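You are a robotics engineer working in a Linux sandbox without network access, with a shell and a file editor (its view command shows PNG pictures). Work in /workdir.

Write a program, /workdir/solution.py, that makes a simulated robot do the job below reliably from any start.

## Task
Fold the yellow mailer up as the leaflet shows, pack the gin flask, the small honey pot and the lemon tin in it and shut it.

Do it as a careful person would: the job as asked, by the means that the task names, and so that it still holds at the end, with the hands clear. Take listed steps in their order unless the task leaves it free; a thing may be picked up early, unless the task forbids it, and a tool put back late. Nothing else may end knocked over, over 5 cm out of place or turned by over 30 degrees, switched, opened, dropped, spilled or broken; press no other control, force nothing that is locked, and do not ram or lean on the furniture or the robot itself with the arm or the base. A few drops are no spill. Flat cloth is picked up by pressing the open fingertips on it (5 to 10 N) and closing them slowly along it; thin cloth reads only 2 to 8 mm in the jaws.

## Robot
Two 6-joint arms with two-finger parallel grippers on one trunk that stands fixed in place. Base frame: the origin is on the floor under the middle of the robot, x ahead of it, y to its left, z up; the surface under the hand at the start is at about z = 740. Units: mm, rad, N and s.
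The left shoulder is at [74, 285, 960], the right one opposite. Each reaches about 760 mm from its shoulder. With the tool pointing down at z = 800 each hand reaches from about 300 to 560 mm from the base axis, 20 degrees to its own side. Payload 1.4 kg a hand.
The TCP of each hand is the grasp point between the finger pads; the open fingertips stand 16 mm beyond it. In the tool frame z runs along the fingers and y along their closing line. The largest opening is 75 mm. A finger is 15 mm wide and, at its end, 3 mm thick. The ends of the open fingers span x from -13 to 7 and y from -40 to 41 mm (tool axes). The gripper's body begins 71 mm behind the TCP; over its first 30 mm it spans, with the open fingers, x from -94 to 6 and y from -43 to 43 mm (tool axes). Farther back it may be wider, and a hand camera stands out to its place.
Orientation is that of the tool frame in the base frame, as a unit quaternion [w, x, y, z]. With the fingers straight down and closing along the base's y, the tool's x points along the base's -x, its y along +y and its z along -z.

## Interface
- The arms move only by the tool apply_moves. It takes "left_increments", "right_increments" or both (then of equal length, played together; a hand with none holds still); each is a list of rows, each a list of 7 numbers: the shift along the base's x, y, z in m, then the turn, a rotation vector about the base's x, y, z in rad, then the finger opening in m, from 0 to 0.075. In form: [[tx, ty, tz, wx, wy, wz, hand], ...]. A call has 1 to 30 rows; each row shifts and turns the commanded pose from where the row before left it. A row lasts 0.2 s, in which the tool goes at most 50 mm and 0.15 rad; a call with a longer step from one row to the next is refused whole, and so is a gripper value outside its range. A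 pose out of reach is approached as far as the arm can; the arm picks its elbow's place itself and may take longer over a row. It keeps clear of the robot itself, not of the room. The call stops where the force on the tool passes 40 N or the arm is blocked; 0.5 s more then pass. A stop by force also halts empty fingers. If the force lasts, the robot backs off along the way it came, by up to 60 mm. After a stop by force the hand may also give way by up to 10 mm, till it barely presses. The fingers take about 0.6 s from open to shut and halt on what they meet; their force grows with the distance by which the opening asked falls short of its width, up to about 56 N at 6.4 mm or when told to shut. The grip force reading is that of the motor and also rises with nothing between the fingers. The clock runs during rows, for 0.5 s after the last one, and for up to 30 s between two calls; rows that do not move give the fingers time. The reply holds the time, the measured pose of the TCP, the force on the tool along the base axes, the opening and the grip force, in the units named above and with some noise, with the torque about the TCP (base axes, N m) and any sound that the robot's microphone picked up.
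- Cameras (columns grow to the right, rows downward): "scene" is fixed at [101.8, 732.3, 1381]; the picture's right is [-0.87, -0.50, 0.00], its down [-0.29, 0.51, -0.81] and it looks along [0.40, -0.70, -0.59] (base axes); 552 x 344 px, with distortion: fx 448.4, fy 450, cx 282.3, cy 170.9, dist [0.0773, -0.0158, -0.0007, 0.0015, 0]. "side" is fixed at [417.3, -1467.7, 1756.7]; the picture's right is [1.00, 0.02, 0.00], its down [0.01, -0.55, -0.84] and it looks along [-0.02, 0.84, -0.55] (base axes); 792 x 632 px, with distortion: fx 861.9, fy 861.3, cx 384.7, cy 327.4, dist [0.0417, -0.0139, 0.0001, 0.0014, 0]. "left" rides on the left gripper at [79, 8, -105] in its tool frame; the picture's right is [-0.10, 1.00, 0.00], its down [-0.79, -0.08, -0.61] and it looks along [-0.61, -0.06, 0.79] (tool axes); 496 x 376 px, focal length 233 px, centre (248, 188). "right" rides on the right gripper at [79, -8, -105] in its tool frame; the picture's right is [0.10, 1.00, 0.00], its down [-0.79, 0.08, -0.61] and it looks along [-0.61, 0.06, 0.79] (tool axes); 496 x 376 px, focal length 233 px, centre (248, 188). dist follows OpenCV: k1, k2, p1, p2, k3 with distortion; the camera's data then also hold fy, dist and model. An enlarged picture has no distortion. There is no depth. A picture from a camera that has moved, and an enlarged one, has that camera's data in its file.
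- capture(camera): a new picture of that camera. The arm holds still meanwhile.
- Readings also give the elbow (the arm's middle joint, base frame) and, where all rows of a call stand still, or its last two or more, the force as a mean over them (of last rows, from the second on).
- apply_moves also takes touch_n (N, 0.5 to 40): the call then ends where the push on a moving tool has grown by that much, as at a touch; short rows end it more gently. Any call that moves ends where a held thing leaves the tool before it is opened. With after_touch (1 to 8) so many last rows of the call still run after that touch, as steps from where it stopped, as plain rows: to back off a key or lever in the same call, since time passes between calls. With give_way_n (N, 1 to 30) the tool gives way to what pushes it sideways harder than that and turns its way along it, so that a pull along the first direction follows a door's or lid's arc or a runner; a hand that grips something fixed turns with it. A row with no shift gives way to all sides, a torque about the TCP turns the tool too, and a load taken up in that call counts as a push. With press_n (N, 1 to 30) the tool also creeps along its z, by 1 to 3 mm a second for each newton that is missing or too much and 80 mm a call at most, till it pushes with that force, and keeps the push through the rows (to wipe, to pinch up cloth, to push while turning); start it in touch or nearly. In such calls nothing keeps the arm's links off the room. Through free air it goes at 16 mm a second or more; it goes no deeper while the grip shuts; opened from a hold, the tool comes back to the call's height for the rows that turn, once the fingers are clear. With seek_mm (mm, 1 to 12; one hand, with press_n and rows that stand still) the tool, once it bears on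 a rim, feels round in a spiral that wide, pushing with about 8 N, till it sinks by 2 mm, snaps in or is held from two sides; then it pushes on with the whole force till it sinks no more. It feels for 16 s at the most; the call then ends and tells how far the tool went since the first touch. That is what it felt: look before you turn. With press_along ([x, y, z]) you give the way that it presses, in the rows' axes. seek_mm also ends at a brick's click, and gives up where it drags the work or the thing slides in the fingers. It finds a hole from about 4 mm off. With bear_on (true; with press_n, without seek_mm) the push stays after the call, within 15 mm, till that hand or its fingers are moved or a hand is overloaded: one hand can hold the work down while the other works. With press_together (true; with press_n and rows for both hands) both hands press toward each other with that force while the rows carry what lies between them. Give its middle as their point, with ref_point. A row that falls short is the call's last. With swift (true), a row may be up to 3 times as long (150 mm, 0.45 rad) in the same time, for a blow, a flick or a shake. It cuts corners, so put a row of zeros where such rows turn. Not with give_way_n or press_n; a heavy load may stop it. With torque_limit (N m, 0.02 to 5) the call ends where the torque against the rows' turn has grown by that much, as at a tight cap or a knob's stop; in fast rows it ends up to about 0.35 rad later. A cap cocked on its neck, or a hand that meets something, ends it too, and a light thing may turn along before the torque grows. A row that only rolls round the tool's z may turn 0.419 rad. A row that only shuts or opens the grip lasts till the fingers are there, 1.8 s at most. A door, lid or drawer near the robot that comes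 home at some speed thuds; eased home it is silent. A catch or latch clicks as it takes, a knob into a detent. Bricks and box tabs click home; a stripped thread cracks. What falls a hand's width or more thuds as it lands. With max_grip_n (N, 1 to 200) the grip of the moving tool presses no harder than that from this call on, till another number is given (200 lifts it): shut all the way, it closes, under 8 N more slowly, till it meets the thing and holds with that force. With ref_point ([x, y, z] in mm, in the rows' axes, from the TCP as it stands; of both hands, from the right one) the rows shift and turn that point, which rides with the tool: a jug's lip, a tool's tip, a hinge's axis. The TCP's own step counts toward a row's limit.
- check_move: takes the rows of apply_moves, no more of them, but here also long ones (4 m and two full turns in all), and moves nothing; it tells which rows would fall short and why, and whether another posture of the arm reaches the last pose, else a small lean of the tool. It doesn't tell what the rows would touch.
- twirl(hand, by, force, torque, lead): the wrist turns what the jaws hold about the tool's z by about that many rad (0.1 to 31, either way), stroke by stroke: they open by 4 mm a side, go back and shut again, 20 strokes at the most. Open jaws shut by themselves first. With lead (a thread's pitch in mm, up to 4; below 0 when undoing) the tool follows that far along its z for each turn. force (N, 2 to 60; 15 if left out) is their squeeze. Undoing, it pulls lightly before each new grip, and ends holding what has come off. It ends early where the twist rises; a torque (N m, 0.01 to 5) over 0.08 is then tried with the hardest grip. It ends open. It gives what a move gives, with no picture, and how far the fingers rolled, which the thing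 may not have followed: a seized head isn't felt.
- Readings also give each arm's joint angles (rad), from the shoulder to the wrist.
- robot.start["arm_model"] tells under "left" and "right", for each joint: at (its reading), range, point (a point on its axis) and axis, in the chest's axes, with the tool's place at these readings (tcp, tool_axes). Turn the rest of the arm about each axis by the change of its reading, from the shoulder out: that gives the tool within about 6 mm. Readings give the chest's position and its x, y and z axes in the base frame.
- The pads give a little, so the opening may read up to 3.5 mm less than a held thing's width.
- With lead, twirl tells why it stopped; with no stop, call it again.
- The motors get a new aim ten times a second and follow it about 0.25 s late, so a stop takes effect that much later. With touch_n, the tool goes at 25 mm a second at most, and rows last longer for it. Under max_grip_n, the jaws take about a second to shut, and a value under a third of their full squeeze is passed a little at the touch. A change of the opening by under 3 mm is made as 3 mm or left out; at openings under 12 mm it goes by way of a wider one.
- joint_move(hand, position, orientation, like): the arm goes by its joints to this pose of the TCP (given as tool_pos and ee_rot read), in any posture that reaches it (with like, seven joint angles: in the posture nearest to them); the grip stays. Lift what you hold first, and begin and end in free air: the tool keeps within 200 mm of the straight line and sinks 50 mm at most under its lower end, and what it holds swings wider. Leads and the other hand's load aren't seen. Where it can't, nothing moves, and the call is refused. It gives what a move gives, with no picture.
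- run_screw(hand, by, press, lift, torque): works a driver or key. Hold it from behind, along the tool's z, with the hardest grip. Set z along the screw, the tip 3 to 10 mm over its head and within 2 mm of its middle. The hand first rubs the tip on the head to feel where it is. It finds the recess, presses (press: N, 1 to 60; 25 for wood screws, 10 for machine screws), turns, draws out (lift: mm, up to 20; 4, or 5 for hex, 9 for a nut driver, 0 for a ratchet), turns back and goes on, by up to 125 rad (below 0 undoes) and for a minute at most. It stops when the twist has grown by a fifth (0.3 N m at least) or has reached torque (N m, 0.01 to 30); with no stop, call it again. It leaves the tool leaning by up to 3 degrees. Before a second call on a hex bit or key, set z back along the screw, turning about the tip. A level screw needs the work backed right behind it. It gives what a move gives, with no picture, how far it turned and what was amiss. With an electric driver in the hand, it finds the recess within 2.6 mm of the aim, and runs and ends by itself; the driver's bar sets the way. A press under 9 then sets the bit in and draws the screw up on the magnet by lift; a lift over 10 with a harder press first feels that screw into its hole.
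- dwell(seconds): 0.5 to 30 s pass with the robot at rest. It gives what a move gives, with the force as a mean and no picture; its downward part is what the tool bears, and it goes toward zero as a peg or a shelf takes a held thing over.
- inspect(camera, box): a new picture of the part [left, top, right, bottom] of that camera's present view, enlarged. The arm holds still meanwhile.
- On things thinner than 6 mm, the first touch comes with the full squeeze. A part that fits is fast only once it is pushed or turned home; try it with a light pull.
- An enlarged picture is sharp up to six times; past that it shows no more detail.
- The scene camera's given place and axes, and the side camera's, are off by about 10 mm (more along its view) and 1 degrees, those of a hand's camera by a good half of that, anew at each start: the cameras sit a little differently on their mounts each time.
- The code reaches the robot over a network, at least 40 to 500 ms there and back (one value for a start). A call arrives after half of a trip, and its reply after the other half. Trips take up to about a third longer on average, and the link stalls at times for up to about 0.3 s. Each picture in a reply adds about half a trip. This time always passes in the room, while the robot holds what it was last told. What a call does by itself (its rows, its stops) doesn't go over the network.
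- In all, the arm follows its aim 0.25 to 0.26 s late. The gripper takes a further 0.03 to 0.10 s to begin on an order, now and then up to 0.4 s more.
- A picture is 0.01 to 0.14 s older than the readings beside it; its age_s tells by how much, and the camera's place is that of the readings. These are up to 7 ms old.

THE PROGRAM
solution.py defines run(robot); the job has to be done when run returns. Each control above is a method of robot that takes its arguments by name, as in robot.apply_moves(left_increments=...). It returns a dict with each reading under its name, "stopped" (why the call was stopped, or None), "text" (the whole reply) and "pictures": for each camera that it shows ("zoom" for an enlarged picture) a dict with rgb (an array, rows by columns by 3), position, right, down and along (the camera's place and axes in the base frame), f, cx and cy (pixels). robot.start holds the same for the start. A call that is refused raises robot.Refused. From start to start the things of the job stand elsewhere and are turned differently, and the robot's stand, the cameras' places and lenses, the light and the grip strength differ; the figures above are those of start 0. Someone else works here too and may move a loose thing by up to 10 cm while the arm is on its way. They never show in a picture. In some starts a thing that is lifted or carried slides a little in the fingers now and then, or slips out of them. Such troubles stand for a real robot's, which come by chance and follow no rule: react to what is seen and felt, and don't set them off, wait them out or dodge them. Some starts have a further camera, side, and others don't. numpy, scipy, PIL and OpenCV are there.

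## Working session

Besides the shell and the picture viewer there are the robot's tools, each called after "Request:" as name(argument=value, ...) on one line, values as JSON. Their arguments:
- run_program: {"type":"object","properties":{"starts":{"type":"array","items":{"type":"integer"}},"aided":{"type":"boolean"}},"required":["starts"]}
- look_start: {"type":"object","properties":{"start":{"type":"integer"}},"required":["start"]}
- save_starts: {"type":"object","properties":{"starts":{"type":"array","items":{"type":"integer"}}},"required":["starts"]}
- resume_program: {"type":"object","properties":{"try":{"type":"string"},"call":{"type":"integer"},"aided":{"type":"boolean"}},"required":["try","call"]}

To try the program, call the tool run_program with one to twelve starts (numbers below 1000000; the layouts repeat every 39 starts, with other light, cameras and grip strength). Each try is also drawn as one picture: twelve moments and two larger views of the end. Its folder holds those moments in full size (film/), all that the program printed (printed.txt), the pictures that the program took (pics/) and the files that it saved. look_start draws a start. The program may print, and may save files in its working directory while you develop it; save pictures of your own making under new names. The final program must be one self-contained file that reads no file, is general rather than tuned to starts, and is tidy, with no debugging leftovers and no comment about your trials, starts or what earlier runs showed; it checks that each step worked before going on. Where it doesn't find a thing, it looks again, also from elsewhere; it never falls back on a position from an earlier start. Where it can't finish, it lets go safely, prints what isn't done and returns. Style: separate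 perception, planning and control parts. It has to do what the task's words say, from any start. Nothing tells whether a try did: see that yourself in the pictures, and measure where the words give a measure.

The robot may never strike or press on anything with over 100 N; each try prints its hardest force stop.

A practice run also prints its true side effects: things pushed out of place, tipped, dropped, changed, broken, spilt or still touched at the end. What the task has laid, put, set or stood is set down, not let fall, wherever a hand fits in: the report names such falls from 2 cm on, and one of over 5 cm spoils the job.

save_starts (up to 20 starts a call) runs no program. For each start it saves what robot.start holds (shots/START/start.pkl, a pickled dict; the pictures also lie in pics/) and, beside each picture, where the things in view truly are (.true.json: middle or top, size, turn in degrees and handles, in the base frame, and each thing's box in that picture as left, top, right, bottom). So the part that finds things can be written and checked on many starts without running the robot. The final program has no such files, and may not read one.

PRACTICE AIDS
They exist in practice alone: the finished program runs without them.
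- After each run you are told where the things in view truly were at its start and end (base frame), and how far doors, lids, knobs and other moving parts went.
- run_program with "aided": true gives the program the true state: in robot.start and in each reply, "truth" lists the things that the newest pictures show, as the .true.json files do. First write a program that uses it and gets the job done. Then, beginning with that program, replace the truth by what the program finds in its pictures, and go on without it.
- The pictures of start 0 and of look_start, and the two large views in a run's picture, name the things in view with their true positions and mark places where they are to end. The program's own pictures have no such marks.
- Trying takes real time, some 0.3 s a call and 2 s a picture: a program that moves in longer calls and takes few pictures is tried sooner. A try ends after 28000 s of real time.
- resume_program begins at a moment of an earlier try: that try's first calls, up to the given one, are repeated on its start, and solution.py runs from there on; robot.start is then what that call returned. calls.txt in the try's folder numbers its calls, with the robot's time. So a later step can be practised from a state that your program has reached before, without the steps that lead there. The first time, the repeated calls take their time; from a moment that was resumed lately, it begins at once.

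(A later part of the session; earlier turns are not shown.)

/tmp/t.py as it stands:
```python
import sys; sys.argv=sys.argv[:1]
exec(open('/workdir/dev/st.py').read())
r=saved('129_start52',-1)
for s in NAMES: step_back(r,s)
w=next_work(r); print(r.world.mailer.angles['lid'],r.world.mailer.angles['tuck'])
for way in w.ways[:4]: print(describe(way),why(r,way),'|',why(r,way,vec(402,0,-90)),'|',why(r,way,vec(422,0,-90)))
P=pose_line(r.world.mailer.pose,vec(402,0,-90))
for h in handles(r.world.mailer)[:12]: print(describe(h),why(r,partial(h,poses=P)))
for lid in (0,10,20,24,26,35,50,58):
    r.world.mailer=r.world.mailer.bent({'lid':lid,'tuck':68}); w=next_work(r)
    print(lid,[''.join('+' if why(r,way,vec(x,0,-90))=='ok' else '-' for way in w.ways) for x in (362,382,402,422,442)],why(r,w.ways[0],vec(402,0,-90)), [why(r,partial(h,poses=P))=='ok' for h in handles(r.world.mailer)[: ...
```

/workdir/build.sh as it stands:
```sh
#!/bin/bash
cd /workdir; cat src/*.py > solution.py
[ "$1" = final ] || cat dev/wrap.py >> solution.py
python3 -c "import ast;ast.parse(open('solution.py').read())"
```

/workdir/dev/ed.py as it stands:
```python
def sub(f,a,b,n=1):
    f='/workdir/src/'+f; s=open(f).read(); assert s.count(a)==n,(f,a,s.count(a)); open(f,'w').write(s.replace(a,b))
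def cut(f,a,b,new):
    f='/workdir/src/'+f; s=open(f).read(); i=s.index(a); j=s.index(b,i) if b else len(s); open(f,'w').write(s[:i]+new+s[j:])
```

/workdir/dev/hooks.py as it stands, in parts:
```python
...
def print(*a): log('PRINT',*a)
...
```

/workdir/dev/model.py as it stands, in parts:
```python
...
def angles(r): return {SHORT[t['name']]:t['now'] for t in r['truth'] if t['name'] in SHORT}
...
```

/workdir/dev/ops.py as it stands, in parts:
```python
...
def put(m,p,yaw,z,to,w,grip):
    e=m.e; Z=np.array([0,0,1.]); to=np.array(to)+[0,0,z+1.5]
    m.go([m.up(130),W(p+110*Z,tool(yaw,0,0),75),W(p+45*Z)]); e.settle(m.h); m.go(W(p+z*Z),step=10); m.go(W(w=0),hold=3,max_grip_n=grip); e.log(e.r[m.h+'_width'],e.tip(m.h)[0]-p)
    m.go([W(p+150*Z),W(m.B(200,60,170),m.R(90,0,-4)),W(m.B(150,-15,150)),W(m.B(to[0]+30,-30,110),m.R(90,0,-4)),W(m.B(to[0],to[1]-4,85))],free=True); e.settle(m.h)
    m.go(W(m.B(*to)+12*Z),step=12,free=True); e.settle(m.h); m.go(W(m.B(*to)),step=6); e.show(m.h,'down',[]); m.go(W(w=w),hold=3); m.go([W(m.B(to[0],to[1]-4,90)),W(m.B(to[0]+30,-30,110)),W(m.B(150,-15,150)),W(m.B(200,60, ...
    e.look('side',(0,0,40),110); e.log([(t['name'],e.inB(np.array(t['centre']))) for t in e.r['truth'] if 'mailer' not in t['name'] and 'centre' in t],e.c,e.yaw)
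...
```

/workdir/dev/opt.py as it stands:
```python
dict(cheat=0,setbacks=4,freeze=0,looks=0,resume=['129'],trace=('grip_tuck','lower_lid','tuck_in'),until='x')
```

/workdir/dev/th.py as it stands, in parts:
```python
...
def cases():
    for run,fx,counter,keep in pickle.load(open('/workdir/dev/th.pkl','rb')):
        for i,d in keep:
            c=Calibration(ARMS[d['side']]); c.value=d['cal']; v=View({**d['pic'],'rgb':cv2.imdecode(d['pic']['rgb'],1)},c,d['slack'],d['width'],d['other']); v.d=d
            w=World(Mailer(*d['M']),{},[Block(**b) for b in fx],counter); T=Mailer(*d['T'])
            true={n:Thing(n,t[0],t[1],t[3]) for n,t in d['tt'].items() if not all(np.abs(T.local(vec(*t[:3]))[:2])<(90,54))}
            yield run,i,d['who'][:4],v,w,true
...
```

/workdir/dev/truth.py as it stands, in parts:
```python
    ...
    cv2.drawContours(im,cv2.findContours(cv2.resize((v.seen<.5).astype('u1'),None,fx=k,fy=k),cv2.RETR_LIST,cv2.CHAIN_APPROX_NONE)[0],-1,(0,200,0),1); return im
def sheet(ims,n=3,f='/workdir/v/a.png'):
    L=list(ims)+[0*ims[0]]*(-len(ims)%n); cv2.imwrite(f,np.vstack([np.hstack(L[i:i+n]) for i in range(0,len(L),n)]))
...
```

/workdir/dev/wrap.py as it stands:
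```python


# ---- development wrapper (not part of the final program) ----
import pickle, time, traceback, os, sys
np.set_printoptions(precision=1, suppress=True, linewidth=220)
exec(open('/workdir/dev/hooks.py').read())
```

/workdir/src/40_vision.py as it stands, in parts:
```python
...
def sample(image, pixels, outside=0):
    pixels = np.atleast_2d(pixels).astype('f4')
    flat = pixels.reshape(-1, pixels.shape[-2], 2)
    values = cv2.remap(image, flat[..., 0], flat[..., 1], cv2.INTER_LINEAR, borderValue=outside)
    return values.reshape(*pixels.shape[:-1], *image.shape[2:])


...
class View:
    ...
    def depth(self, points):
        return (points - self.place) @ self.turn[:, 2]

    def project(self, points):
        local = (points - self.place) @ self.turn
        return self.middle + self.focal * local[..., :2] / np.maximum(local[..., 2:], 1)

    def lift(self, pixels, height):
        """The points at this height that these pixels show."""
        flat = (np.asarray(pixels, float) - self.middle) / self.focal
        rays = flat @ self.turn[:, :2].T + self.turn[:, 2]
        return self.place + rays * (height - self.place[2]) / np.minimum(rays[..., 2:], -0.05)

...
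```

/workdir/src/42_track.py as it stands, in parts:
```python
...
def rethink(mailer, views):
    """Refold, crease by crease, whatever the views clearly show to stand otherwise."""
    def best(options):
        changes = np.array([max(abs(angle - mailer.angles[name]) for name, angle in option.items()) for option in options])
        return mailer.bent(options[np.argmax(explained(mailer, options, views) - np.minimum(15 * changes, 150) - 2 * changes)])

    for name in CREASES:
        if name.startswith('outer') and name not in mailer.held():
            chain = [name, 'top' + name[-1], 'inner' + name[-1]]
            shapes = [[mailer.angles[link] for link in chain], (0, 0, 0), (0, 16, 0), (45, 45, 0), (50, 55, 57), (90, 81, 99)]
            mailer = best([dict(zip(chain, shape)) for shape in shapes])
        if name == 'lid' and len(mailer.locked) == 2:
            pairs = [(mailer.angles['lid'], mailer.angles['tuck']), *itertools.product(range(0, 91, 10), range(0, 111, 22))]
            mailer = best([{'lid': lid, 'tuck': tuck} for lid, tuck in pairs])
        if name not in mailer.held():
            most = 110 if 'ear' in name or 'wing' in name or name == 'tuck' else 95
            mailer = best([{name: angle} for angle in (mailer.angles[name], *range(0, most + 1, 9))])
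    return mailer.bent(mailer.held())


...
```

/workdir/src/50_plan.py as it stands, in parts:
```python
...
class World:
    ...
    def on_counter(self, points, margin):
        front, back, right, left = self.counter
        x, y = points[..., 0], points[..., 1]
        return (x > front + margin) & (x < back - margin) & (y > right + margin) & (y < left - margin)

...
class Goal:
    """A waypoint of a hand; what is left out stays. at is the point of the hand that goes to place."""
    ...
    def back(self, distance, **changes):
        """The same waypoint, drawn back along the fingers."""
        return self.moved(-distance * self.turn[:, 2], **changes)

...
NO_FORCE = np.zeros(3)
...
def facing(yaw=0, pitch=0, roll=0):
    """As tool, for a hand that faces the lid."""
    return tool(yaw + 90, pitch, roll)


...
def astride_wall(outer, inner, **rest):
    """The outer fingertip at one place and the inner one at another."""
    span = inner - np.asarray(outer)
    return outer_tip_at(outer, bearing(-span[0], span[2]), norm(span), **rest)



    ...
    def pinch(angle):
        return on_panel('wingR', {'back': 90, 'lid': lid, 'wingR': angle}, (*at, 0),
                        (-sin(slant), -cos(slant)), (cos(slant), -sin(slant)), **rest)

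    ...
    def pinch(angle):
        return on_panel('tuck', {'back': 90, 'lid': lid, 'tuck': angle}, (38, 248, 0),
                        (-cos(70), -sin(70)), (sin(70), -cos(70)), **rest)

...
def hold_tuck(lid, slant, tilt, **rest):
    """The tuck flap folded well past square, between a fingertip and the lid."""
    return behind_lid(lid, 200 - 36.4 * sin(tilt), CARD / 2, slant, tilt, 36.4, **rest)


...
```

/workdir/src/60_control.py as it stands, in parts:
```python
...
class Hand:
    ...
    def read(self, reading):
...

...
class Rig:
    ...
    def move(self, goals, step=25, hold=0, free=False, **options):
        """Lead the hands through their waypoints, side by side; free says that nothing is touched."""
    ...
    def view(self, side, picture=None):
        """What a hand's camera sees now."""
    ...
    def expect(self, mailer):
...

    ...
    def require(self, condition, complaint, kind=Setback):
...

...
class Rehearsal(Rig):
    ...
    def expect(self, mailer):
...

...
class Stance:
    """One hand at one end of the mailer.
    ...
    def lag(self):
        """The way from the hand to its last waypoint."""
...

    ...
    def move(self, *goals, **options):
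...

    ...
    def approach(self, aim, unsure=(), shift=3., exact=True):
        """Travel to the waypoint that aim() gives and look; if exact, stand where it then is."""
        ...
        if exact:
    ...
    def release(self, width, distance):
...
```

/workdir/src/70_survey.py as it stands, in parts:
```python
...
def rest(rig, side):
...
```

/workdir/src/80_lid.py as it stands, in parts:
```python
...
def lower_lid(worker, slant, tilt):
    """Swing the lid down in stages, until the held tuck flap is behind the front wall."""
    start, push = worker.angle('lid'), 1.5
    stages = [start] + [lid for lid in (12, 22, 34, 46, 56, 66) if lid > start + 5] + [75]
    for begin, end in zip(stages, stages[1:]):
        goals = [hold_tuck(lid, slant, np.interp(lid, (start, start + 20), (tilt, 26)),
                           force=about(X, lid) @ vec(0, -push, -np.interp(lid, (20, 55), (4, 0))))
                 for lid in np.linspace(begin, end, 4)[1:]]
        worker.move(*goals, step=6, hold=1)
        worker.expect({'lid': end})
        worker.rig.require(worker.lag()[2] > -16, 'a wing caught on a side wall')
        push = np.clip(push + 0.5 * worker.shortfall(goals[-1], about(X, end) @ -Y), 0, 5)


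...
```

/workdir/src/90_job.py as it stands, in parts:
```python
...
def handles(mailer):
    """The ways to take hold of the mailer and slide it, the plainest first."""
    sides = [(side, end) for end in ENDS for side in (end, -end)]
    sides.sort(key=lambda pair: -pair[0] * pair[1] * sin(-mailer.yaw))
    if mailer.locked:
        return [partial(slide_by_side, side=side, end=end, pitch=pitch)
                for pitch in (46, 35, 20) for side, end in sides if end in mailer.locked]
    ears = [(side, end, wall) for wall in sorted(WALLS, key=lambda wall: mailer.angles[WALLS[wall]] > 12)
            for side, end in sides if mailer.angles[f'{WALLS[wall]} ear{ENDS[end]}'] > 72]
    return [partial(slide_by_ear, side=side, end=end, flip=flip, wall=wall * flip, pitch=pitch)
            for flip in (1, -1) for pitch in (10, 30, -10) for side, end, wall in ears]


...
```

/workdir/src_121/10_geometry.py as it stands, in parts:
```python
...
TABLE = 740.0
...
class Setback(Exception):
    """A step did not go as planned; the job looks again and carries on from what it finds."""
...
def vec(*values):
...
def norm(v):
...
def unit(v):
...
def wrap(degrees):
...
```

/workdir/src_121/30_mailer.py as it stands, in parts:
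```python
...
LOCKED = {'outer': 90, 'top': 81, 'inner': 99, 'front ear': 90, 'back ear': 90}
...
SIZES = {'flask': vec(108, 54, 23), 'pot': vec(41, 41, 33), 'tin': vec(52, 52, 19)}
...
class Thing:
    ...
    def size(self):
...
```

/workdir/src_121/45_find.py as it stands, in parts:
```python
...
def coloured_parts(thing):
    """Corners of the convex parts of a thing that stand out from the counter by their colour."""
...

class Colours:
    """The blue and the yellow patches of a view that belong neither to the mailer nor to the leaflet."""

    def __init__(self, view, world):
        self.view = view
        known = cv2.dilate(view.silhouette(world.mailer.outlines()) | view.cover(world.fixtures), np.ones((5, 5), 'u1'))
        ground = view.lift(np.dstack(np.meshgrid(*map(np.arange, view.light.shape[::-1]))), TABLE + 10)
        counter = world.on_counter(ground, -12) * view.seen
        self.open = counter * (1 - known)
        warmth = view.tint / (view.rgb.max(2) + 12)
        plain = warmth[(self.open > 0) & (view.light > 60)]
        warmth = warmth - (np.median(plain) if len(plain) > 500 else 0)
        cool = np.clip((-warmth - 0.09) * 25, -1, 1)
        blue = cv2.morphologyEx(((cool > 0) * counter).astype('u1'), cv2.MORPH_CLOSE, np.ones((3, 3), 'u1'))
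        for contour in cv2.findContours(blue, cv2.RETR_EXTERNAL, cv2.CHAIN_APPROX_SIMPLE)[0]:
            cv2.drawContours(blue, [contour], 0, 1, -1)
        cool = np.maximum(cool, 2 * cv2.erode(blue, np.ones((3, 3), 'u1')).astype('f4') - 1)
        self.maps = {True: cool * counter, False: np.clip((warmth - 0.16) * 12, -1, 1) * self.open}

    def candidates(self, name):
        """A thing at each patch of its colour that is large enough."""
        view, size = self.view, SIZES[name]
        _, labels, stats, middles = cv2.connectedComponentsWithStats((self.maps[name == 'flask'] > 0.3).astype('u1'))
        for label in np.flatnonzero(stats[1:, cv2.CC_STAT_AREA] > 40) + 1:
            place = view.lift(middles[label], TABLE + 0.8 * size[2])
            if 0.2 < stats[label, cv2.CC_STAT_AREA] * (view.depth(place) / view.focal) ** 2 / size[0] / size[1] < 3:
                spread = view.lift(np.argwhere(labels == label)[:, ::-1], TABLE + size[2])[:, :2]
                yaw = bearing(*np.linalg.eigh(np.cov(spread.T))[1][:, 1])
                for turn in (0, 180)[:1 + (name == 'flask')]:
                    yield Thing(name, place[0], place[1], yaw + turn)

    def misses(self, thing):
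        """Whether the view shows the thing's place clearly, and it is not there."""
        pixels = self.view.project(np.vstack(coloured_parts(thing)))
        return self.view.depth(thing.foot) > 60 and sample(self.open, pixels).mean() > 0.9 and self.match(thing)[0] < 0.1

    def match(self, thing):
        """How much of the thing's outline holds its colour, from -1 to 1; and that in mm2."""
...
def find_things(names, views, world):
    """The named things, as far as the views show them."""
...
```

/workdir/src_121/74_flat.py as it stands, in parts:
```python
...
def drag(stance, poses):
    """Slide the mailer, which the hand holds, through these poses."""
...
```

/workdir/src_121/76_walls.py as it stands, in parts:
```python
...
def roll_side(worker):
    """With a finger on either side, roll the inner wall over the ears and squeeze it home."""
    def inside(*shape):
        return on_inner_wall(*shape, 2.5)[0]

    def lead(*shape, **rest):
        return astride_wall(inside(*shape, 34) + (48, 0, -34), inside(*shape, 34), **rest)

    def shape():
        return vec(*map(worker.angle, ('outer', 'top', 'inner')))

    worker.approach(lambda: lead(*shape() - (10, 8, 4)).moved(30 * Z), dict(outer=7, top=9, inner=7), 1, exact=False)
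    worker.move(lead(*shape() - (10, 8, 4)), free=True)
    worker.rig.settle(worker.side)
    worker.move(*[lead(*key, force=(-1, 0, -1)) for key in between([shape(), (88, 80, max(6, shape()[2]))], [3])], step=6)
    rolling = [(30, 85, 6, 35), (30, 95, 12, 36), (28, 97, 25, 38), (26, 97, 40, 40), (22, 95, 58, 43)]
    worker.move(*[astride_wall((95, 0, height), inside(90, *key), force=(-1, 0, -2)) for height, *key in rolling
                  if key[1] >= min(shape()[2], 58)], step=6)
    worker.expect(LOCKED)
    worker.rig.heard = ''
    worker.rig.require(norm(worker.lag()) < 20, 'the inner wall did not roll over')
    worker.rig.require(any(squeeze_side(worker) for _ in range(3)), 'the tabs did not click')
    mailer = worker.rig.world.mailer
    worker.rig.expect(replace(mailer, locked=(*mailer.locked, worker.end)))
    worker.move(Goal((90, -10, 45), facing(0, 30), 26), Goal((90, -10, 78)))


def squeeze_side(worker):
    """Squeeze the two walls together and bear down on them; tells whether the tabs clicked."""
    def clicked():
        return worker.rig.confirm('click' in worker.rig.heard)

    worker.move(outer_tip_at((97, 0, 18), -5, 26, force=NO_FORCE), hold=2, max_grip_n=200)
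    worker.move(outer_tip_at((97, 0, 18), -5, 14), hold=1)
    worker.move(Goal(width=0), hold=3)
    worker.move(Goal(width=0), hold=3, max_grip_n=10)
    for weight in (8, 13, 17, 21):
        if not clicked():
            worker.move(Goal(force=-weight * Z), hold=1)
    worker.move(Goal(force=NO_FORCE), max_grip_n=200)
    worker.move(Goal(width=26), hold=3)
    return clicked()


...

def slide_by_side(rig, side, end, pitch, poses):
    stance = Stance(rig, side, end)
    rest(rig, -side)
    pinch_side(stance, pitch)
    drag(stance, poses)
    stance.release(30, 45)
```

```bash
cd /workdir && cat > /tmp/e.py <<'EOF'
exec(open('/workdir/dev/ed.py').read())
sub('76_walls.py','''    rolling = [(30, 85, 6, 35), (30, 95, 12, 36), (28, 97, 25, 38), (26, 97, 40, 40), (22, 95, 58, 43)]
    worker.move(*[astride_wall((95, 0, height), inside(90, *key), force=(-1, 0, -2)) for height, *key in rolling
                  if key[1] >= min(shape()[2], 58)], step=6)
''','''    rolling = [(32, 3, 85, 6, 26), (32, 5, 97, 8, 24), (28, 3, 97, 25, 32), (26, 2, 97, 40, 40), (22, 2, 95, 58, 43)]
    for height, weight, *key in rolling:
        if key[1] >= min(shape()[2], 58):
            worker.move(astride_wall((95, 0, height), inside(90, *key), force=(-1, 0, -weight)), step=6)
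''')
sub('76_walls.py','''def slide_by_side(''','''def slide_by_front(rig, side, end, pitch, poses):
    stance, grip = Stance(rig, side, end), Goal((52, -54, 46), facing(90, pitch), 26)
    rest(rig, -side)
    stance.approach(lambda: grip.back(45))
    stance.move(grip, step=12)
    stance.pinch(0.8, 5.5, 'the front wall')
    drag(stance, poses)
    stance.release(20, 45)


def slide_by_side(''')
sub('90_job.py','''        return [partial(slide_by_side, side=side, end=end, pitch=pitch)
                for pitch in (46, 35, 20) for side, end in sides if end in mailer.locked]
''','''        slide = slide_by_front if mailer.angles['lid'] > 14 else slide_by_side
        return [partial(slide, side=side, end=end, pitch=pitch) for pitch in (46, 35, 20) for side, end in sides if end in mailer.locked]
''')
sub('80_lid.py','''        worker.rig.require(worker.lag()[2] > -16, 'a wing caught on a side wall')
''','''        if worker.lag()[2] < -16:
            worker.move(*[hold_tuck(lid, slant, 26, force=NO_FORCE) for lid in np.linspace(end, start, 8)[1:]], step=8)
            raise Setback('a wing caught on a side wall')
''')
EOF
python3 /tmp/e.py && ./build.sh && OMP_NUM_THREADS=1 python3 /tmp/t.py | tail -8 | cut -c1-150;  OMP_NUM_THREADS=1 timeout 500 python3 dev/st.py v 129_start52:-1
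echo "dict(cheat=0,setbacks=1,freeze=1,looks=0,resume=['129'],trace=('roll_side','squeeze_side'),until='pack the flask')" > dev/opt.py
```

```text
0 ['--------', '--------', '++++++++', '++++++++', '--++++++'] ok [False, False, True, True, False, False]
10 ['--------', '--------', '++++++++', '++++++++', '++++++++'] ok [False, False, True, True, False, False]
20 ['--------', '--------', '++++++++', '++++++++', '++++++++'] ok [True, False, False, False, False, False]
24 ['--------', '--------', '++++++++', '++++++++', '++++++++'] ok [True, False, False, False, False, False]
26 ['++++++++', '++++++++', '++++++++', '-+-+-+-+', '-+-+-+-+'] ok [True, False, True, False, False, False]
35 ['++++++++', '++++++++', '++++++++', '-+-+-+-+', '-+-+-+-+'] ok [True, False, False, False, False, False]
50 ['++++++++', '++++++++', '++++++++', '-+-+-+-+', '-+-+-+-+'] ok [True, False, True, False, False, False]
58 ['++++++++', '++++++++', '++++++++', '-+-+-+-+', '-+-+-+-+'] ok [True, False, True, False, False, False]
129_start52 cpu 1 n 2 sl 1 pk 0 [402.   0. -90.] 
   slide_by_front s=1 e=1 p=46 p=[402.   0. -90.]
   shut_lid s=1 s=35 t=14
```

Request:
resume_program(try="129_start57", call=263, aided=true)

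```text
start 57: the program ran to its end; ended at 1069 s after 148 calls; force stops 0; side effects: none; picture: runs/130_start57/film.png
truly, at the start (base frame, mm): yellow mailer middle [441.0, -104.0, 741.0], turned -85.0 degrees; gin flask middle [408.0, 312.0, 751.0], turned 60.0 degrees; yellow mailer inside top [445.0, -103.0, 743.0], turned -85.0 degrees; small honey pot middle [512.0, -345.0, 756.0], turned 71.0 degrees; lemon tin middle [346.0, -357.0, 749.0], turned 134.0 degrees; yellow mailer left front ear middle [349.0, 2.0, 741.0], turned to -0.0 degrees (shut 90.0, open 0.0); yellow mailer right front ear middle [371.0, -224.0, 741.0], turned to -0.0 degrees (shut 90.0, open 0.0); yellow mailer left inner wall middle [423.0, 82.0, 741.0], turned to 0.0 degrees (shut 90.0, open 0.0); yellow mailer left wall top middle [426.0, 51.0, 741.0], turned to 0.0 degrees (shut 90.0, open 0.0); yellow mailer left outer wall middle [429.0, 18.0, 741.0], turned to -0.0 degrees (shut 90.0, open 0.0); yellow mailer front wall middle [359.0, -111.0, 741.0], turned to 0.0 degrees (shut 90.0, open 0.0); yellow mailer right outer wall middle [453.0, -226.0, 741.0], turned to -0.0 degrees (shut 90.0, open 0.0); yellow mailer right wall top middle [456.0, -258.0, 741.0], turned to 0.0 degrees (shut 90.0, open 0.0); yellow mailer right inner wall middle [459.0, -289.0, 741.0], turned to 0.0 degrees (shut 90.0, open 0.0); yellow mailer left back ear middle [512.0, 17.0, 741.0], turned to 0.0 degrees (shut 90.0, open 0.0); yellow mailer right back ear middle [533.0, -209.0, 741.0], turned to 0.0 degrees (shut 90.0, open 0.0)
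truly, at the end (base frame, mm): yellow mailer middle [420.0, -3.0, 741.0], turned -89.0 degrees; gin flask middle [408.0, 312.0, 751.0], turned 60.0 degrees; yellow mailer inside top [424.0, -3.0, 743.0], turned -89.0 degrees; small honey pot middle [454.0, -385.0, 756.0], turned 74.0 degrees; lemon tin middle [346.0, -357.0, 749.0], turned 134.0 degrees; yellow mailer left lid wing middle [474.0, 100.0, 853.0], turned to 0.4 degrees (shut 90.0, open 0.0); yellow mailer right lid wing middle [475.0, -106.0, 853.0], turned to 1.3 degrees (shut 90.0, open 0.0); yellow mailer left wall top middle [419.0, 87.0, 800.0], turned to 78.6 degrees (shut 90.0, open 0.0); yellow mailer right wall top middle [420.0, -94.0, 800.0], turned to 81.0 degrees (shut 90.0, open 0.0); yellow mailer tuck flap middle [475.0, -3.0, 930.0], turned to -0.0 degrees (shut 90.0, open 0.0); yellow mailer left front ear middle [388.0, 86.0, 769.0], turned to 89.7 degrees (shut 90.0, open 0.0); yellow mailer right front ear middle [390.0, -94.0, 769.0], turned to 89.8 degrees (shut 90.0, open 0.0); yellow mailer left outer wall middle [419.0, 90.0, 771.0], turned to 89.6 degrees (shut 90.0, open 0.0); yellow mailer left inner wall middle [419.0, 83.0, 772.0], turned to 100.6 degrees (shut 90.0, open 0.0); yellow mailer right outer wall middle [421.0, -97.0, 771.0], turned to 89.6 degrees (shut 90.0, open 0.0); yellow mailer right inner wall middle [420.0, -90.0, 772.0], turned to 98.2 degrees (shut 90.0, open 0.0)
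truly, parts that move: yellow mailer left front ear turns from 90 (shut) to 0 (open) degrees: -0 at the start, -0 to 172 on the way, 89.7 at the end; yellow mailer right front ear turns from 90 (shut) to 0 (open) degrees: -0 at the start, -0 to 172 on the way, 89.8 at the end; yellow mailer left inner wall turns from 90 (shut) to 0 (open) degrees: 0 at the start, 0 to 112.3 on the way, 100.6 at the end; yellow mailer left wall top turns from 90 (shut) to 0 (open) degrees: 0 at the start, 0 to 99 on the way, 78.6 at the end; yellow mailer left outer wall turns from 90 (shut) to 0 (open) degrees: -0 at the start, -0 to 90.5 on the way, 89.6 at the end; yellow mailer front wall turns from 90 (shut) to 0 (open) degrees: 0 at the start, -0.5 to 92.5 on the way, 89.1 at the end; yellow mailer right outer wall turns from 90 (shut) to 0 (open) degrees: -0 at the start, -0.1 to 90.5 on the way, 89.6 at the end; yellow mailer right wall top turns from 90 (shut) to 0 (open) degrees: 0 at the start, 0 to 98.5 on the way, 81 at the end
```

```bash
cd /workdir; cut -c1-150 runs/130_start57/log.txt
```

```text
RESUME /workdir/runs/129_start57/s263.pkl 0.0042
263 DO lock_first_side s=-1 s=[(44, 26), (48, 60), (52, 90)] s=25 0.5s
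  . 321 roll_sid l -76,-4,50 lag -4,4,1 w58.5  front=88 back=91 feR=90 beR=80 tR=18 feL=90 beL=90 oL=90 tL=79 iL=8
  . 322 roll_sid l -80,-4,45 lag 0,4,3 w44.8  tL=88 iL=10
  . 323 roll_sid l -81,-4,40 lag 1,5,5 w39.8  tL=98 iL=18
  . 324 roll_sid l -79,-4,35 lag 2,4,3 w38.1  iL=29
  . 325 roll_sid l -77,-3,30 lag 1,3,1 w38.1  iL=38
  . 326 roll_sid l -81,-1,24 lag 1,1,0 w31.9  iL=53
  . 327 squeeze_ l -84,-1,24 lag 1,1,-4 w25.8  iL=62
328 STOP in row 2 (left hand): the held thing left the tool; the commanded p [] squeeze_side:2186<roll_side:2174<lock_first_side:2208
  . 329 squeeze_ l -90,3,24 lag 0,-3,-4 w14.0 r 93,37,13 lag -2,5,4 w2.2 box 1,3,-0 feL=92 beL=92 tL=69 iL=105
  . 329 squeeze_ l -90,3,24 lag 0,-3,-4 w14.0 
  . 330 squeeze_ l -90,3,25 lag 1,-3,-4 w9.2  feL=90 beL=90 tL=68 iL=112
  . 331 squeeze_ l -91,3,25 lag 1,-3,-4 w9.8 
  . 332 squeeze_ l -90,2,23 lag 0,-2,-3 w9.8 
333 heard: click, click
  . 333 squeeze_ l -89,0,20 lag -1,-0,0 w10.1  tL=80 iL=100
  . 334 squeeze_ l -90,3,23 lag 1,-3,-3 w9.5 
335 STOP  ["(row 1: the arm can't take that pose from this posture; short by 0.0 mm and 0.07 rad)"] squeeze_side:2193<roll_side:2174<lock_first_side:2
  . 335 squeeze_ l -91,4,23 lag 1,-4,-3 w26.0 
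  . 336 roll_sid l -90,-11,76 lag -0,1,2 w26.0 
 344 v10 STOCK q0.97 [ 418.  -23. -103.] err[ 0.6 -0.6  0.3] beR=83/90 | front=87 back=90 feR=92 beR=90 tR=18 feL=90 beL=90 oL=90 tL=79 iL=100 
344 DO slide_by_side s=-1 e=-1 p=46 p=[410.   0. -90.] 0.2s
 361 v14 STOCK q0.98 [409.  -3. -90.] err[ 0.1 -1.3  0.1] beR=83/90 | front=87 back=90 feR=92 beR=90 tR=18 feL=90 beL=90 oL=90 tL=79 iL=100 
361 DO lock_second_side s=1 0.2s
  . 391 roll_sid r 80,0,51 lag 1,-0,-1 w59.4 box -2,1,-1 front=87 beR=91 oR=90 tR=79 iR=5
  . 392 roll_sid r 80,-1,48 lag -0,1,0 w45.4  tR=86
  . 393 roll_sid r 82,-1,43 lag -1,1,2 w38.6  tR=98 iR=12
  . 394 roll_sid r 79,0,38 lag -1,-0,-0 w38.6  iR=24
  . 395 roll_sid r 77,2,32 lag -1,-2,-2 w37.0  iR=38
  . 396 roll_sid r 81,2,27 lag -1,-2,-3 w30.8  iR=53
  . 397 squeeze_ r 84,4,26 lag -0,-4,-6 w24.6  tR=94 iR=66
398 STOP in row 2 (right hand): the held thing left the tool; the commanded  [] squeeze_side:2186<roll_side:2174<lock_second_side:2223
399 heard: click, click
  . 399 squeeze_ r 90,1,22 lag -0,-1,-2 w13.7 l -94,-13,32 lag 4,1,4 w8.7 box -4,3,-1 front=89 beR=90 tR=81 iR=99
  . 399 squeeze_ r 90,1,22 lag -0,-1,-2 w13.7 
  . 400 squeeze_ r 89,2,22 lag 1,-2,-2 w9.5 
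  . 401 squeeze_ r 89,2,22 lag 1,-2,-2 w9.8 
  . 402 squeeze_ r 89,2,22 lag 1,-2,-2 w9.5 
  . 403 squeeze_ r 89,0,20 lag 1,-0,-0 w26.3 
  . 404 roll_sid r 90,-9,76 lag 0,-1,2 w26.3 
 411 v20 STOCK q0.98 [413.   3. -89.] err[ 1.4 -1.9 -0.3]  | lid=0 tuck=-0 wR=1 wL=0 
END calls 411 cpu 5 clock None
```

```bash
cd /workdir && cat > /tmp/e.py <<'EOF'
exec(open('/workdir/dev/ed.py').read())
sub('76_walls.py','''    worker.expect(LOCKED)
    worker.rig.heard = ''
''','''    worker.expect({'outer': 52, 'top': 46, 'inner': 58})
    worker.rig.heard = ''
''')
sub('76_walls.py','''any(squeeze_side(worker) for _ in range(3)), 'the tabs did not click')
''','''any(squeeze_side(worker, grip) for grip in (10, 15, 19, 12)), 'the tabs did not click')
    worker.expect(LOCKED)
''')
sub('76_walls.py','def squeeze_side(worker):','def squeeze_side(worker, grip):')
sub('76_walls.py','''max_grip_n=10)
    for weight in (8, 13, 17, 21):''','''max_grip_n=grip)
    for weight in np.linspace(8, 11 + grip, 4):''')
sub('42_track.py','(50, 55, 57), (90, 81, 99)]','(50, 48, 58), (15, 25, 60)]')
EOF
python3 /tmp/e.py; ./build.sh; cat > dev/th2.py <<'EOF'
import sys
exec(open('/workdir/dev/th.py').read().split("if __name__")[0])
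S=collections.Counter(); E=collections.defaultdict(list); bad=[]
for run,i,kind,v,w,true in cases():
    if kind=='take': pass
    C=Colours(v,w); found=find_things(list(true),[v],w)
    for n,t in true.items():
        d=v.depth(t.foot); px=v.project(np.vstack(coloured_parts(t))); vis=d>60 and sample(C.open,px).mean()>0.9
        rng='near' if d<300 else 'mid' if d<550 else 'far'
        f=found.get(n); e=f and norm((f.foot-t.foot)[:2])
        r='none' if not f else 'ok' if e<25 else 'swap' if any(norm((f.foot-o.foot)[:2])<25 for o in true.values()) else 'wrong'
        S[n,rng if vis else 'hid',r]+=1
        if r=='ok' and vis and rng=='near': E[n].append(e)
        if r=='ok' and vis and n=='flask' and abs(wrap(f.yaw-t.yaw))>20: S[n,rng,'flip']+=1
        if vis and C.misses(t): S[n,rng,'MISS']+=1; bad.append((run,i,n,'MISS',int(d)))
        if r in('wrong','swap') or vis and rng!='far' and r=='none': bad.append((run,i,n,r,int(d) if vis else 0))
for n in SIZES:
    print(n,*[f"{g}:"+','.join(f'{r}{S[n,g,r]}' for r in('ok','none','swap','wrong','flip','MISS') if S[n,g,r]) for g in('near','mid','far','hid')],np.percentile(E[n],[50,90,100]).round(1))
if len(sys.argv)>1: print([b for b in bad if b[3] in sys.argv[1:] or b[2] in sys.argv[1:]][:40])
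EOF
time OMP_NUM_THREADS=1 python3 dev/th2.py; grep -n -B2 -A32 "^class View" src/40_vision.py
```

```text
flask near:ok27,none2,flip1,MISS1 mid:ok27,none1,MISS1 far:ok25,none5,flip2 hid:ok48,none221,wrong4 [ 5.5  8.  19. ]
pot near:ok30,wrong1 mid:ok35 far:ok33,none33,wrong1,MISS12 hid:ok26,none259,swap2,wrong2 [2.7 5.3 6.6]
tin near:ok40,swap1 mid:ok42,swap2 far:ok23,none22,swap11,wrong1,MISS30 hid:ok29,none266,swap12,wrong2 [3.7 5.5 8.2]
52-
53-
54:class View:
55-    """A hand camera's picture, with where it was taken and which of its pixels show the robot."""
56-
57-    def __init__(self, picture, calibration, slack, width, obstacles):
58-        self.calibration, self.width = calibration, width
59-        self.focal, self.middle = picture['f'], vec(picture['cx'], picture['cy']) - 0.5
60-        place, mount = calibration.arm.camera
61-        turn = axes(picture['along'], np.asarray(picture['right'])) @ mount.T
62-        self.q = calibration.arm.solve(picture['position'] - turn @ place, turn)[0] - calibration.PLAY * slack
63-        self.nudge = np.zeros(6)
64-        self.aim()
65-        self.rgb = cv2.GaussianBlur(picture['rgb'].astype('f4'), (0, 0), 0.7)
66-        red, green, blue = self.rgb.transpose(2, 0, 1)
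67-        self.light = (red + green) / 2
68-        self.tint = np.minimum(red, 1.15 * green) - blue
69-        self.yellow = self.tint / (np.maximum(red, green) + 12)
70-        self.obstacles = obstacles
71-        self.mask()
72-
73-    def aim(self):
74-        """Work out the camera's true pose, and how it moves with each calibration value."""
75-        calibration = self.calibration
76-        shapes = calibration.shapes(self.q)
77-        self.tip, self.hand, points, directions = calibration.arm.chain(self.q + shapes @ calibration.value[:-6])
78-        place, turn = calibration.seat()
79-        self.place = self.tip + self.hand @ place + self.nudge[:3]
80-        self.turn = rotation_of(self.nudge[3:]) @ self.hand @ turn
81-        joints = np.hstack([np.cross(directions, self.place - points), directions]).T
82-        self.twists = np.hstack([joints @ shapes, np.kron(np.eye(2), self.hand)])
83-
84-    def mask(self):
85-        """Mark the pixels in which the robot's own hand and the obstacles (spheres) hide the scene."""
86-        blind = np.zeros(self.light.shape, 'u1')
real	0m44.107s
user	0m38.200s
sys	0m5.290s
```

```bash
cd /workdir && cat > /tmp/t.py <<'EOF'
exec(open('/workdir/dev/th.py').read().split("if __name__")[0])
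H=collections.defaultdict(list)
for run,i,kind,v,w,true in cases():
    C=Colours(v,w); plain=(C.open>0)&(v.light>60)
    if plain.sum()<500: continue
    rgb=v.rgb/np.median(v.rgb[plain],0)
    _,labels,stats,mid=cv2.connectedComponentsWithStats((C.maps[False]>0.3).astype('u1'))
    for l in np.flatnonzero(stats[1:,4]>40)+1:
        p=v.lift(mid[l],TABLE+20); r,g,b=rgb[labels==l].T
        for n,t in true.items():
            if n!='flask' and norm((p-t.foot)[:2])<25:
                H[n,v.depth(p)>500].append((np.median((r-g)/np.maximum(r-b,.05)),(r-g).sum()/(r-b).sum(),np.median(r),np.percentile((r-g)/np.maximum(r-b,.05),25)))
for n,h in sorted(H.items()): print(n,len(h),*[np.percentile(np.array(h)[:,k],[0,2,10,50,90,98,100]).round(2).tolist() for k in range(4)],sep='\n  ')
EOF
OMP_NUM_THREADS=1 python3 /tmp/t.py
```

```text
('pot', np.False_)
  104
  [0.1, 0.16, 0.19, 0.26, 0.3, 0.51, 0.54]
  [0.11, 0.17, 0.18, 0.3, 0.37, 0.45, 0.53]
  [0.35, 0.43, 0.53, 0.7, 1.46, 1.72, 1.89]
  [0.01, 0.08, 0.11, 0.24, 0.26, 0.4, 0.49]
('pot', np.True_)
  75
  [0.24, 0.24, 0.26, 0.35, 0.45, 0.51, 0.51]
  [0.21, 0.23, 0.27, 0.33, 0.39, 0.46, 0.46]
  [0.54, 0.56, 0.66, 0.81, 0.99, 1.12, 1.21]
  [0.09, 0.12, 0.19, 0.24, 0.29, 0.38, 0.4]
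('tin', np.False_)
  121
  [0.07, 0.12, 0.12, 0.14, 0.16, 0.19, 0.21]
  [0.07, 0.12, 0.12, 0.14, 0.15, 0.18, 0.21]
  [0.94, 0.99, 1.07, 1.18, 1.35, 1.4, 1.43]
  [0.06, 0.11, 0.12, 0.13, 0.15, 0.17, 0.21]
('tin', np.True_)
  41
  [-0.0, 0.07, 0.1, 0.14, 0.16, 0.17, 0.17]
  [0.0, 0.07, 0.1, 0.13, 0.16, 0.17, 0.2]
  [0.95, 0.95, 1.18, 1.36, 1.47, 1.51, 1.52]
  [-0.0, 0.06, 0.09, 0.13, 0.15, 0.16, 0.16]
```

```bash
cd /workdir && cat > /tmp/e.py <<'EOF'
exec(open('/workdir/dev/ed.py').read())
cut('45_find.py','        warmth = view.tint /','    def candidates','''        plain = view.rgb[(self.open > 0) & (view.light > 60)]
        white = np.median(plain, 0) if len(plain) > 500 else vec(150, 150, 150)
        self.balanced = view.rgb / white.astype('f4')
        red, green, blue = self.balanced.transpose(2, 0, 1)
        brightest = self.balanced.max(2) + 0.07
        warm = np.clip(((np.minimum(red, 1.15 * green) - blue) / brightest - 0.16) * 12, -1, 1)
        cool = np.clip((((green + 2 * blue) / 3 - red) / brightest - COOL) * 30, -1, 1)
        patches = cv2.morphologyEx(((cool > 0) * counter).astype('u1'), cv2.MORPH_CLOSE, np.ones((3, 3), 'u1'))
        for contour in cv2.findContours(patches, cv2.RETR_EXTERNAL, cv2.CHAIN_APPROX_SIMPLE)[0]:
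            cv2.drawContours(patches, [contour], 0, 1, -1)
        cool = np.maximum(cool, 2 * cv2.erode(patches, np.ones((3, 3), 'u1')).astype('f4') - 1)
        self.maps = {True: cool * counter, False: warm * self.open}

''')
sub('45_find.py','''            if 0.2 < stats[label, cv2.CC_STAT_AREA] * (view.depth(place) / view.focal) ** 2 / size[0] / size[1] < 3:
''','''            area = stats[label, cv2.CC_STAT_AREA] * (view.depth(place) / view.focal) ** 2
            red, green, blue = self.balanced[labels == label].mean(0)
            amber = (red - green) / max(red - blue, 0.01)
            if 0.2 < area / size[0] / size[1] < 3 and {'flask': True, 'pot': amber > 0.16, 'tin': amber < 0.22}[name]:
''')
sub('45_find.py',"return self.view.depth(thing.foot) > 60 and sample(self.open","return 60 < self.view.depth(thing.foot) < 520 and sample(self.open")
sub('45_find.py',"class Colours:","COOL = 0.06\n\n\nclass Colours:")
EOF
python3 /tmp/e.py; ./build.sh; OMP_NUM_THREADS=1 python3 dev/th2.py swap wrong flask MISS & sleep 3; sed -i 's/^COOL = 0.06/COOL = 0.08/' src/45_find.py; ./build.sh; OMP_NUM_THREADS=1 python3 dev/th2.py flask > /tmp/o2; wait; cat /tmp/o2
```

```text
flask near:ok28,none1 mid:ok28 far:ok30,flip3 hid:ok59,none201,wrong13 [4.4 6.4 7.5]
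pot near:ok30,none1 mid:ok35 far:ok36,none30,wrong1 hid:ok24,none264,wrong1 [2.9 5.6 6.5]
tin near:ok41 mid:ok44 far:ok23,none34 hid:ok30,none279 [3.8 5.5 7.4]
[('19', 87, 'flask', 'wrong', 0), ('19', 127, 'flask', 'wrong', 0), ('2', 23, 'flask', 'wrong', 0), ('26', 42, 'pot', 'wrong', 634), ('44', 39, 'pot', 'wrong', 0), ('44', 94, 'flask', 'wrong', 0), ('44', 97, 'flask', 'none', 190), ('45', 81, 'flask', 'wrong', 0), ('49', 63, 'flask', 'wrong', 0), ('52', 87, 'flask', 'wrong', 0), ('53', 125, 'flask', 'wrong', 0), ('56', 63, 'flask', 'wrong', 0), ('57', 104, 'flask', 'wrong', 0), ('59', 23, 'flask', 'wrong', 0), ('59', 46, 'flask', 'wrong', 0), ('59', 87, 'flask', 'wrong', 0)]
flask near:ok28,none1,MISS1 mid:ok27,none1,MISS1 far:ok28,none2,flip3 hid:ok49,none221,wrong3 [4.7 7.  9.2]
pot near:ok30,none1 mid:ok35 far:ok36,none30,wrong1 hid:ok24,none264,wrong1 [2.9 5.6 6.5]
tin near:ok41 mid:ok44 far:ok23,none34 hid:ok30,none279 [3.8 5.5 7.4]
[('19', 127, 'flask', 'wrong', 0), ('2', 85, 'flask', 'wrong', 0), ('44', 89, 'flask', 'MISS', 312), ('44', 89, 'flask', 'none', 312), ('44', 97, 'flask', 'MISS', 190), ('44', 97, 'flask', 'none', 190), ('49', 97, 'flask', 'wrong', 0)]
```

```bash
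cd /workdir && sed -i 's/^COOL = 0.08/COOL = 0.06/' src/45_find.py; ./build.sh; cat > /tmp/t.py <<'EOF'
exec(open('/workdir/dev/th.py').read().split("if __name__")[0])
want=[('19',87),('2',23),('45',81),('59',46),('44',97),('44',89),('53',125),('49',63),('57',104)]
ims=[]
for run,i,kind,v,w,true in cases():
    if (run,i) in want:
        C=Colours(v,w); im=v.rgb.astype('u1').copy(); f=find_things(['flask'],[v],w).get('flask')
        cs=cv2.findContours((C.maps[True]>0.3).astype('u1'),cv2.RETR_LIST,cv2.CHAIN_APPROX_NONE)[0]; cv2.drawContours(im,cs,-1,(255,0,255),1)
        if f:
            for p in coloured_parts(f): cv2.polylines(im,[cv2.convexHull(v.project(p).astype('i4'))],True,(255,0,0),1)
            print(run,i,C.match(f).round(2),int(v.depth(f.foot)),norm((f.foot-true['flask'].foot)[:2]).round())
        cv2.putText(im,f'{run} {i}',(5,20),0,.6,(0,255,0),2); ims.append(im)
ims+=[ims[0]*0]*(9-len(ims))
cv2.imwrite('/workdir/v/a.png',np.vstack([np.hstack(ims[k:k+3]) for k in (0,3,6)])[...,::-1])
EOF
OMP_NUM_THREADS=1 python3 /tmp/t.py
```

```text
19 87 [   0.4 1604.9] 853 916.0
2 23 [   0.4 1564.6] 602 584.0
44 89 [   0.9 5497.1] 311 3.0
45 81 [   1.  3318.3] 703 715.0
49 63 [   0.4 1550.7] 867 1010.0
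53 125 [   1.  3543.1] 625 695.0
57 104 [   1.  3142.7] 730 700.0
59 46 [   0.5 1655. ] 912 888.0
```

View /workdir/v/a.png

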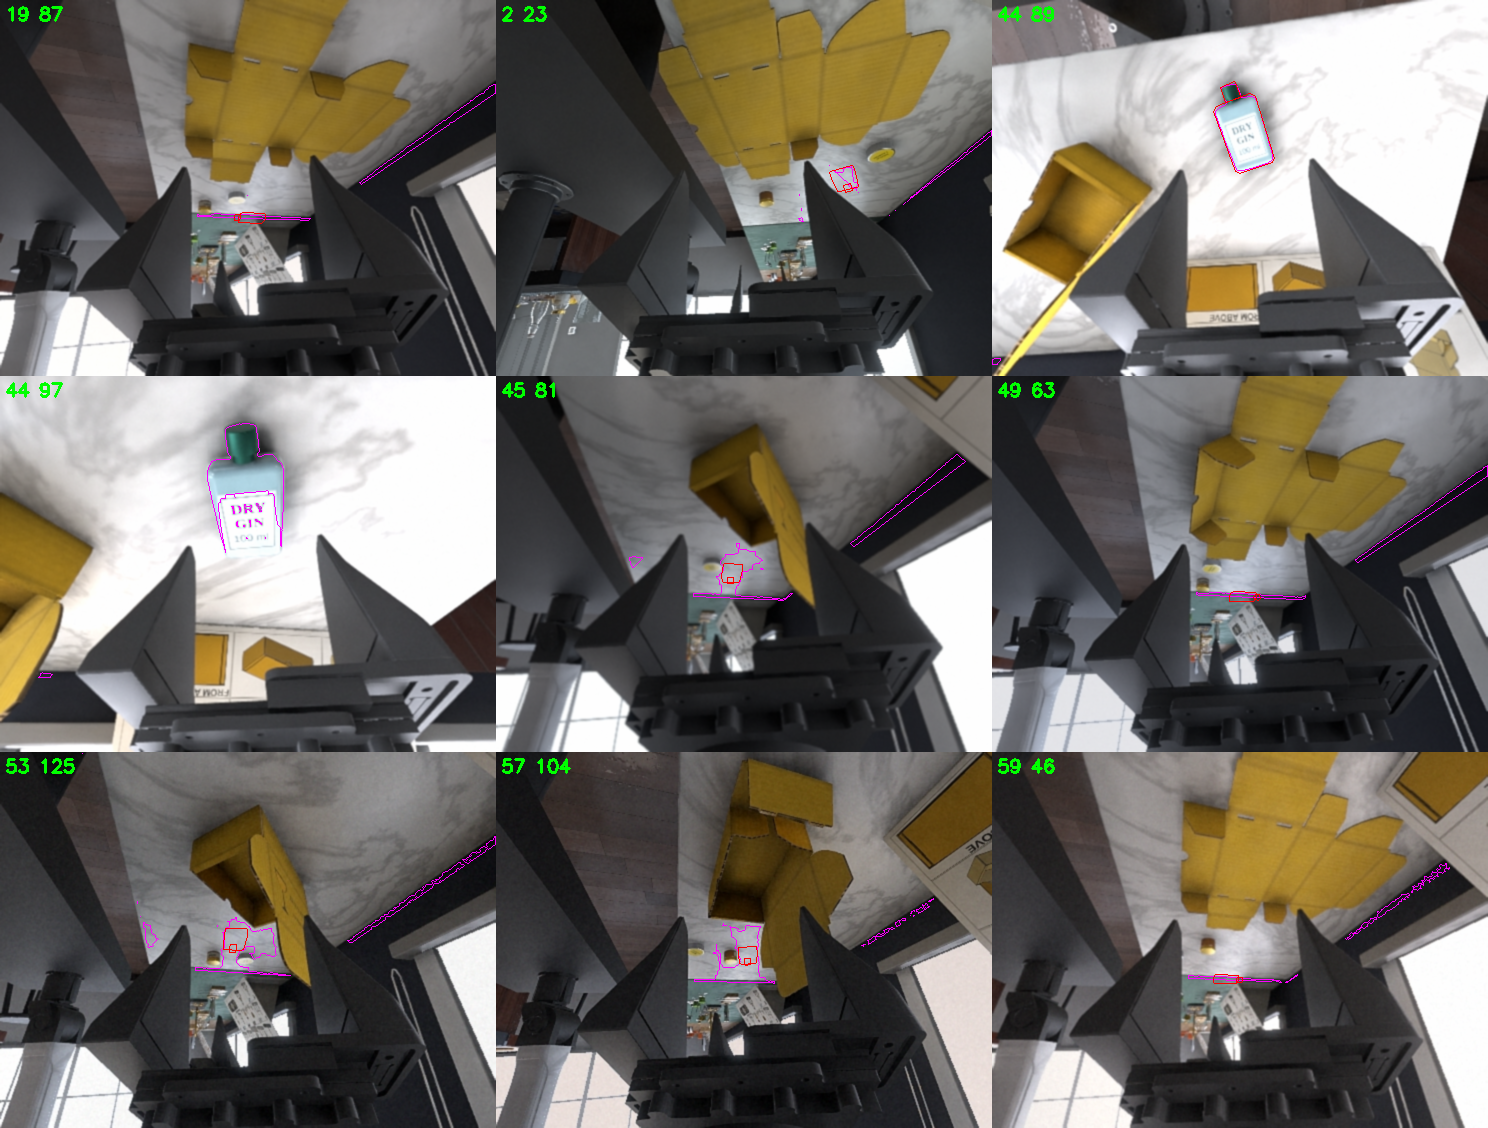

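```bash
cd /workdir && cat > /tmp/e.py <<'EOF'
exec(open('/workdir/dev/ed.py').read())
sub('45_find.py',"COOL = 0.06\n\n\n","")
sub('45_find.py',"- COOL) * 30","- 0.06) * 30")
sub('45_find.py','''        patches = cv2.morphologyEx(((cool > 0) * counter).astype('u1'), cv2.MORPH_CLOSE, np.ones((3, 3), 'u1'))
        for contour in cv2.findContours(patches, cv2.RETR_EXTERNAL, cv2.CHAIN_APPROX_SIMPLE)[0]:
            cv2.drawContours(patches, [contour], 0, 1, -1)
        cool = np.maximum(cool, 2 * cv2.erode(patches, np.ones((3, 3), 'u1')).astype('f4') - 1)
        self.maps = {True: cool * counter, False: warm * self.open}
''','''        steep = counter * world.on_counter(ground, 6) * (unit(view.place - ground)[..., 2] > 0.4)
        patches = cv2.morphologyEx(((cool > 0) * steep).astype('u1'), cv2.MORPH_CLOSE, np.ones((3, 3), 'u1'))
        for contour in cv2.findContours(patches, cv2.RETR_EXTERNAL, cv2.CHAIN_APPROX_SIMPLE)[0]:
            cv2.drawContours(patches, [cv2.convexHull(contour)], 0, 1, -1)
        cool = np.maximum(cool, 1.5 * cv2.erode(patches, np.ones((3, 3), 'u1')).astype('f4') - 1)
        self.maps = {True: cool * steep, False: warm * self.open}
''')
sub('45_find.py',"return 60 < self.view.depth(thing.foot) < 520 and sample(self.open, pixels).mean() > 0.9 and self.match(thing)[0] < 0.1",
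 "clear = unit(self.view.place - thing.foot)[2] > 0.5 and 60 < self.view.depth(thing.foot) < 520\n        return clear and sample(self.open, pixels).mean() > 0.9 and self.match(thing)[0] < 0.1")
EOF
python3 /tmp/e.py; ./build.sh; OMP_NUM_THREADS=1 python3 dev/th2.py wrong flask MISS
```

```text
flask near:ok29 mid:ok28 far:ok11,none19 hid:ok35,none227,wrong11 [3.6 5.4 7.6]
pot near:ok30,none1 mid:ok35 far:ok36,none30,wrong1 hid:ok24,none264,wrong1 [2.9 5.6 6.5]
tin near:ok41 mid:ok44 far:ok23,none34 hid:ok30,none279 [3.8 5.5 7.4]
[('19', 127, 'flask', 'wrong', 0), ('2', 85, 'flask', 'wrong', 0), ('26', 42, 'pot', 'wrong', 634), ('44', 39, 'pot', 'wrong', 0), ('45', 81, 'flask', 'wrong', 0), ('46', 148, 'flask', 'wrong', 0), ('49', 97, 'flask', 'wrong', 0), ('52', 87, 'flask', 'wrong', 0), ('52', 133, 'flask', 'wrong', 0), ('53', 125, 'flask', 'wrong', 0), ('57', 81, 'flask', 'wrong', 0), ('57', 104, 'flask', 'wrong', 0), ('59', 87, 'flask', 'wrong', 0)]
```

```bash
cd /workdir && (OMP_NUM_THREADS=1 timeout 550 python3 dev/sim.py q 0 21 22 24 25 27 28 29 30 > /tmp/o1 2>&1 & OMP_NUM_THREADS=1 timeout 550 python3 dev/sim.py q 31 32 33 34 36 37 38 12 35 > /tmp/o2 2>&1; wait); cut -c1-200 /tmp/o1 /tmp/o2
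```

```text
Traceback (most recent call last):
  File "/workdir/dev/sim.py", line 28, in <module>
    for k in map(int,sys.argv[2:]): dry(k,sys.argv[1]=='v')
                                    ~~~^^^^^^^^^^^^^^^^^^^^
  File "/workdir/dev/sim.py", line 15, in dry
    r=Rig(Fake(k)); r.world=layout(k); r=Dry(r); out=[]; t0=time.time()
                            ~~~~~~^^^
  File "/workdir/dev/sim.py", line 11, in layout
    W=pickle.load(open('/workdir/dev/worlds.pkl','rb'))[k]; T=truths(k); m=T['yellow mailer']
      ~~~~~~~~~~~~~~~~~~~~~~~~~~~~~~~~~~~~~~~~~~~~~~~~~^^^
KeyError: 0
Traceback (most recent call last):
  File "/workdir/dev/sim.py", line 28, in <module>
    for k in map(int,sys.argv[2:]): dry(k,sys.argv[1]=='v')
                                    ~~~^^^^^^^^^^^^^^^^^^^^
  File "/workdir/dev/sim.py", line 15, in dry
    r=Rig(Fake(k)); r.world=layout(k); r=Dry(r); out=[]; t0=time.time()
                            ~~~~~~^^^
  File "/workdir/dev/sim.py", line 11, in layout
    W=pickle.load(open('/workdir/dev/worlds.pkl','rb'))[k]; T=truths(k); m=T['yellow mailer']
      ~~~~~~~~~~~~~~~~~~~~~~~~~~~~~~~~~~~~~~~~~~~~~~~~~^^^
KeyError: 31
```

```bash
cd /workdir; echo "dict(cheat=0,setbacks=4,freeze=0,looks=0,resume=['131'],trace=('lower_lid','tuck_in','squeeze_side'),until='x')" > dev/opt.py; OMP_NUM_THREADS=1 timeout 550 python3 dev/sim.py q 12 38 35 | cut -c1-200
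```

```text
12 rows 5593 cpu 5 n 23 slides 4 parks 1 [402.   0. -90.] 
38 rows 5656 cpu 5 n 23 slides 4 parks 1 [402.   0. -90.] 
35 rows 30 cpu 1 n 1 slides 0 parks 0 [ 234. -167.  -88.] FAIL crease the first ear no way was found to crease the first ear[('plan', 2637), ('plan_work', 2609), ('require', 1650)]
```

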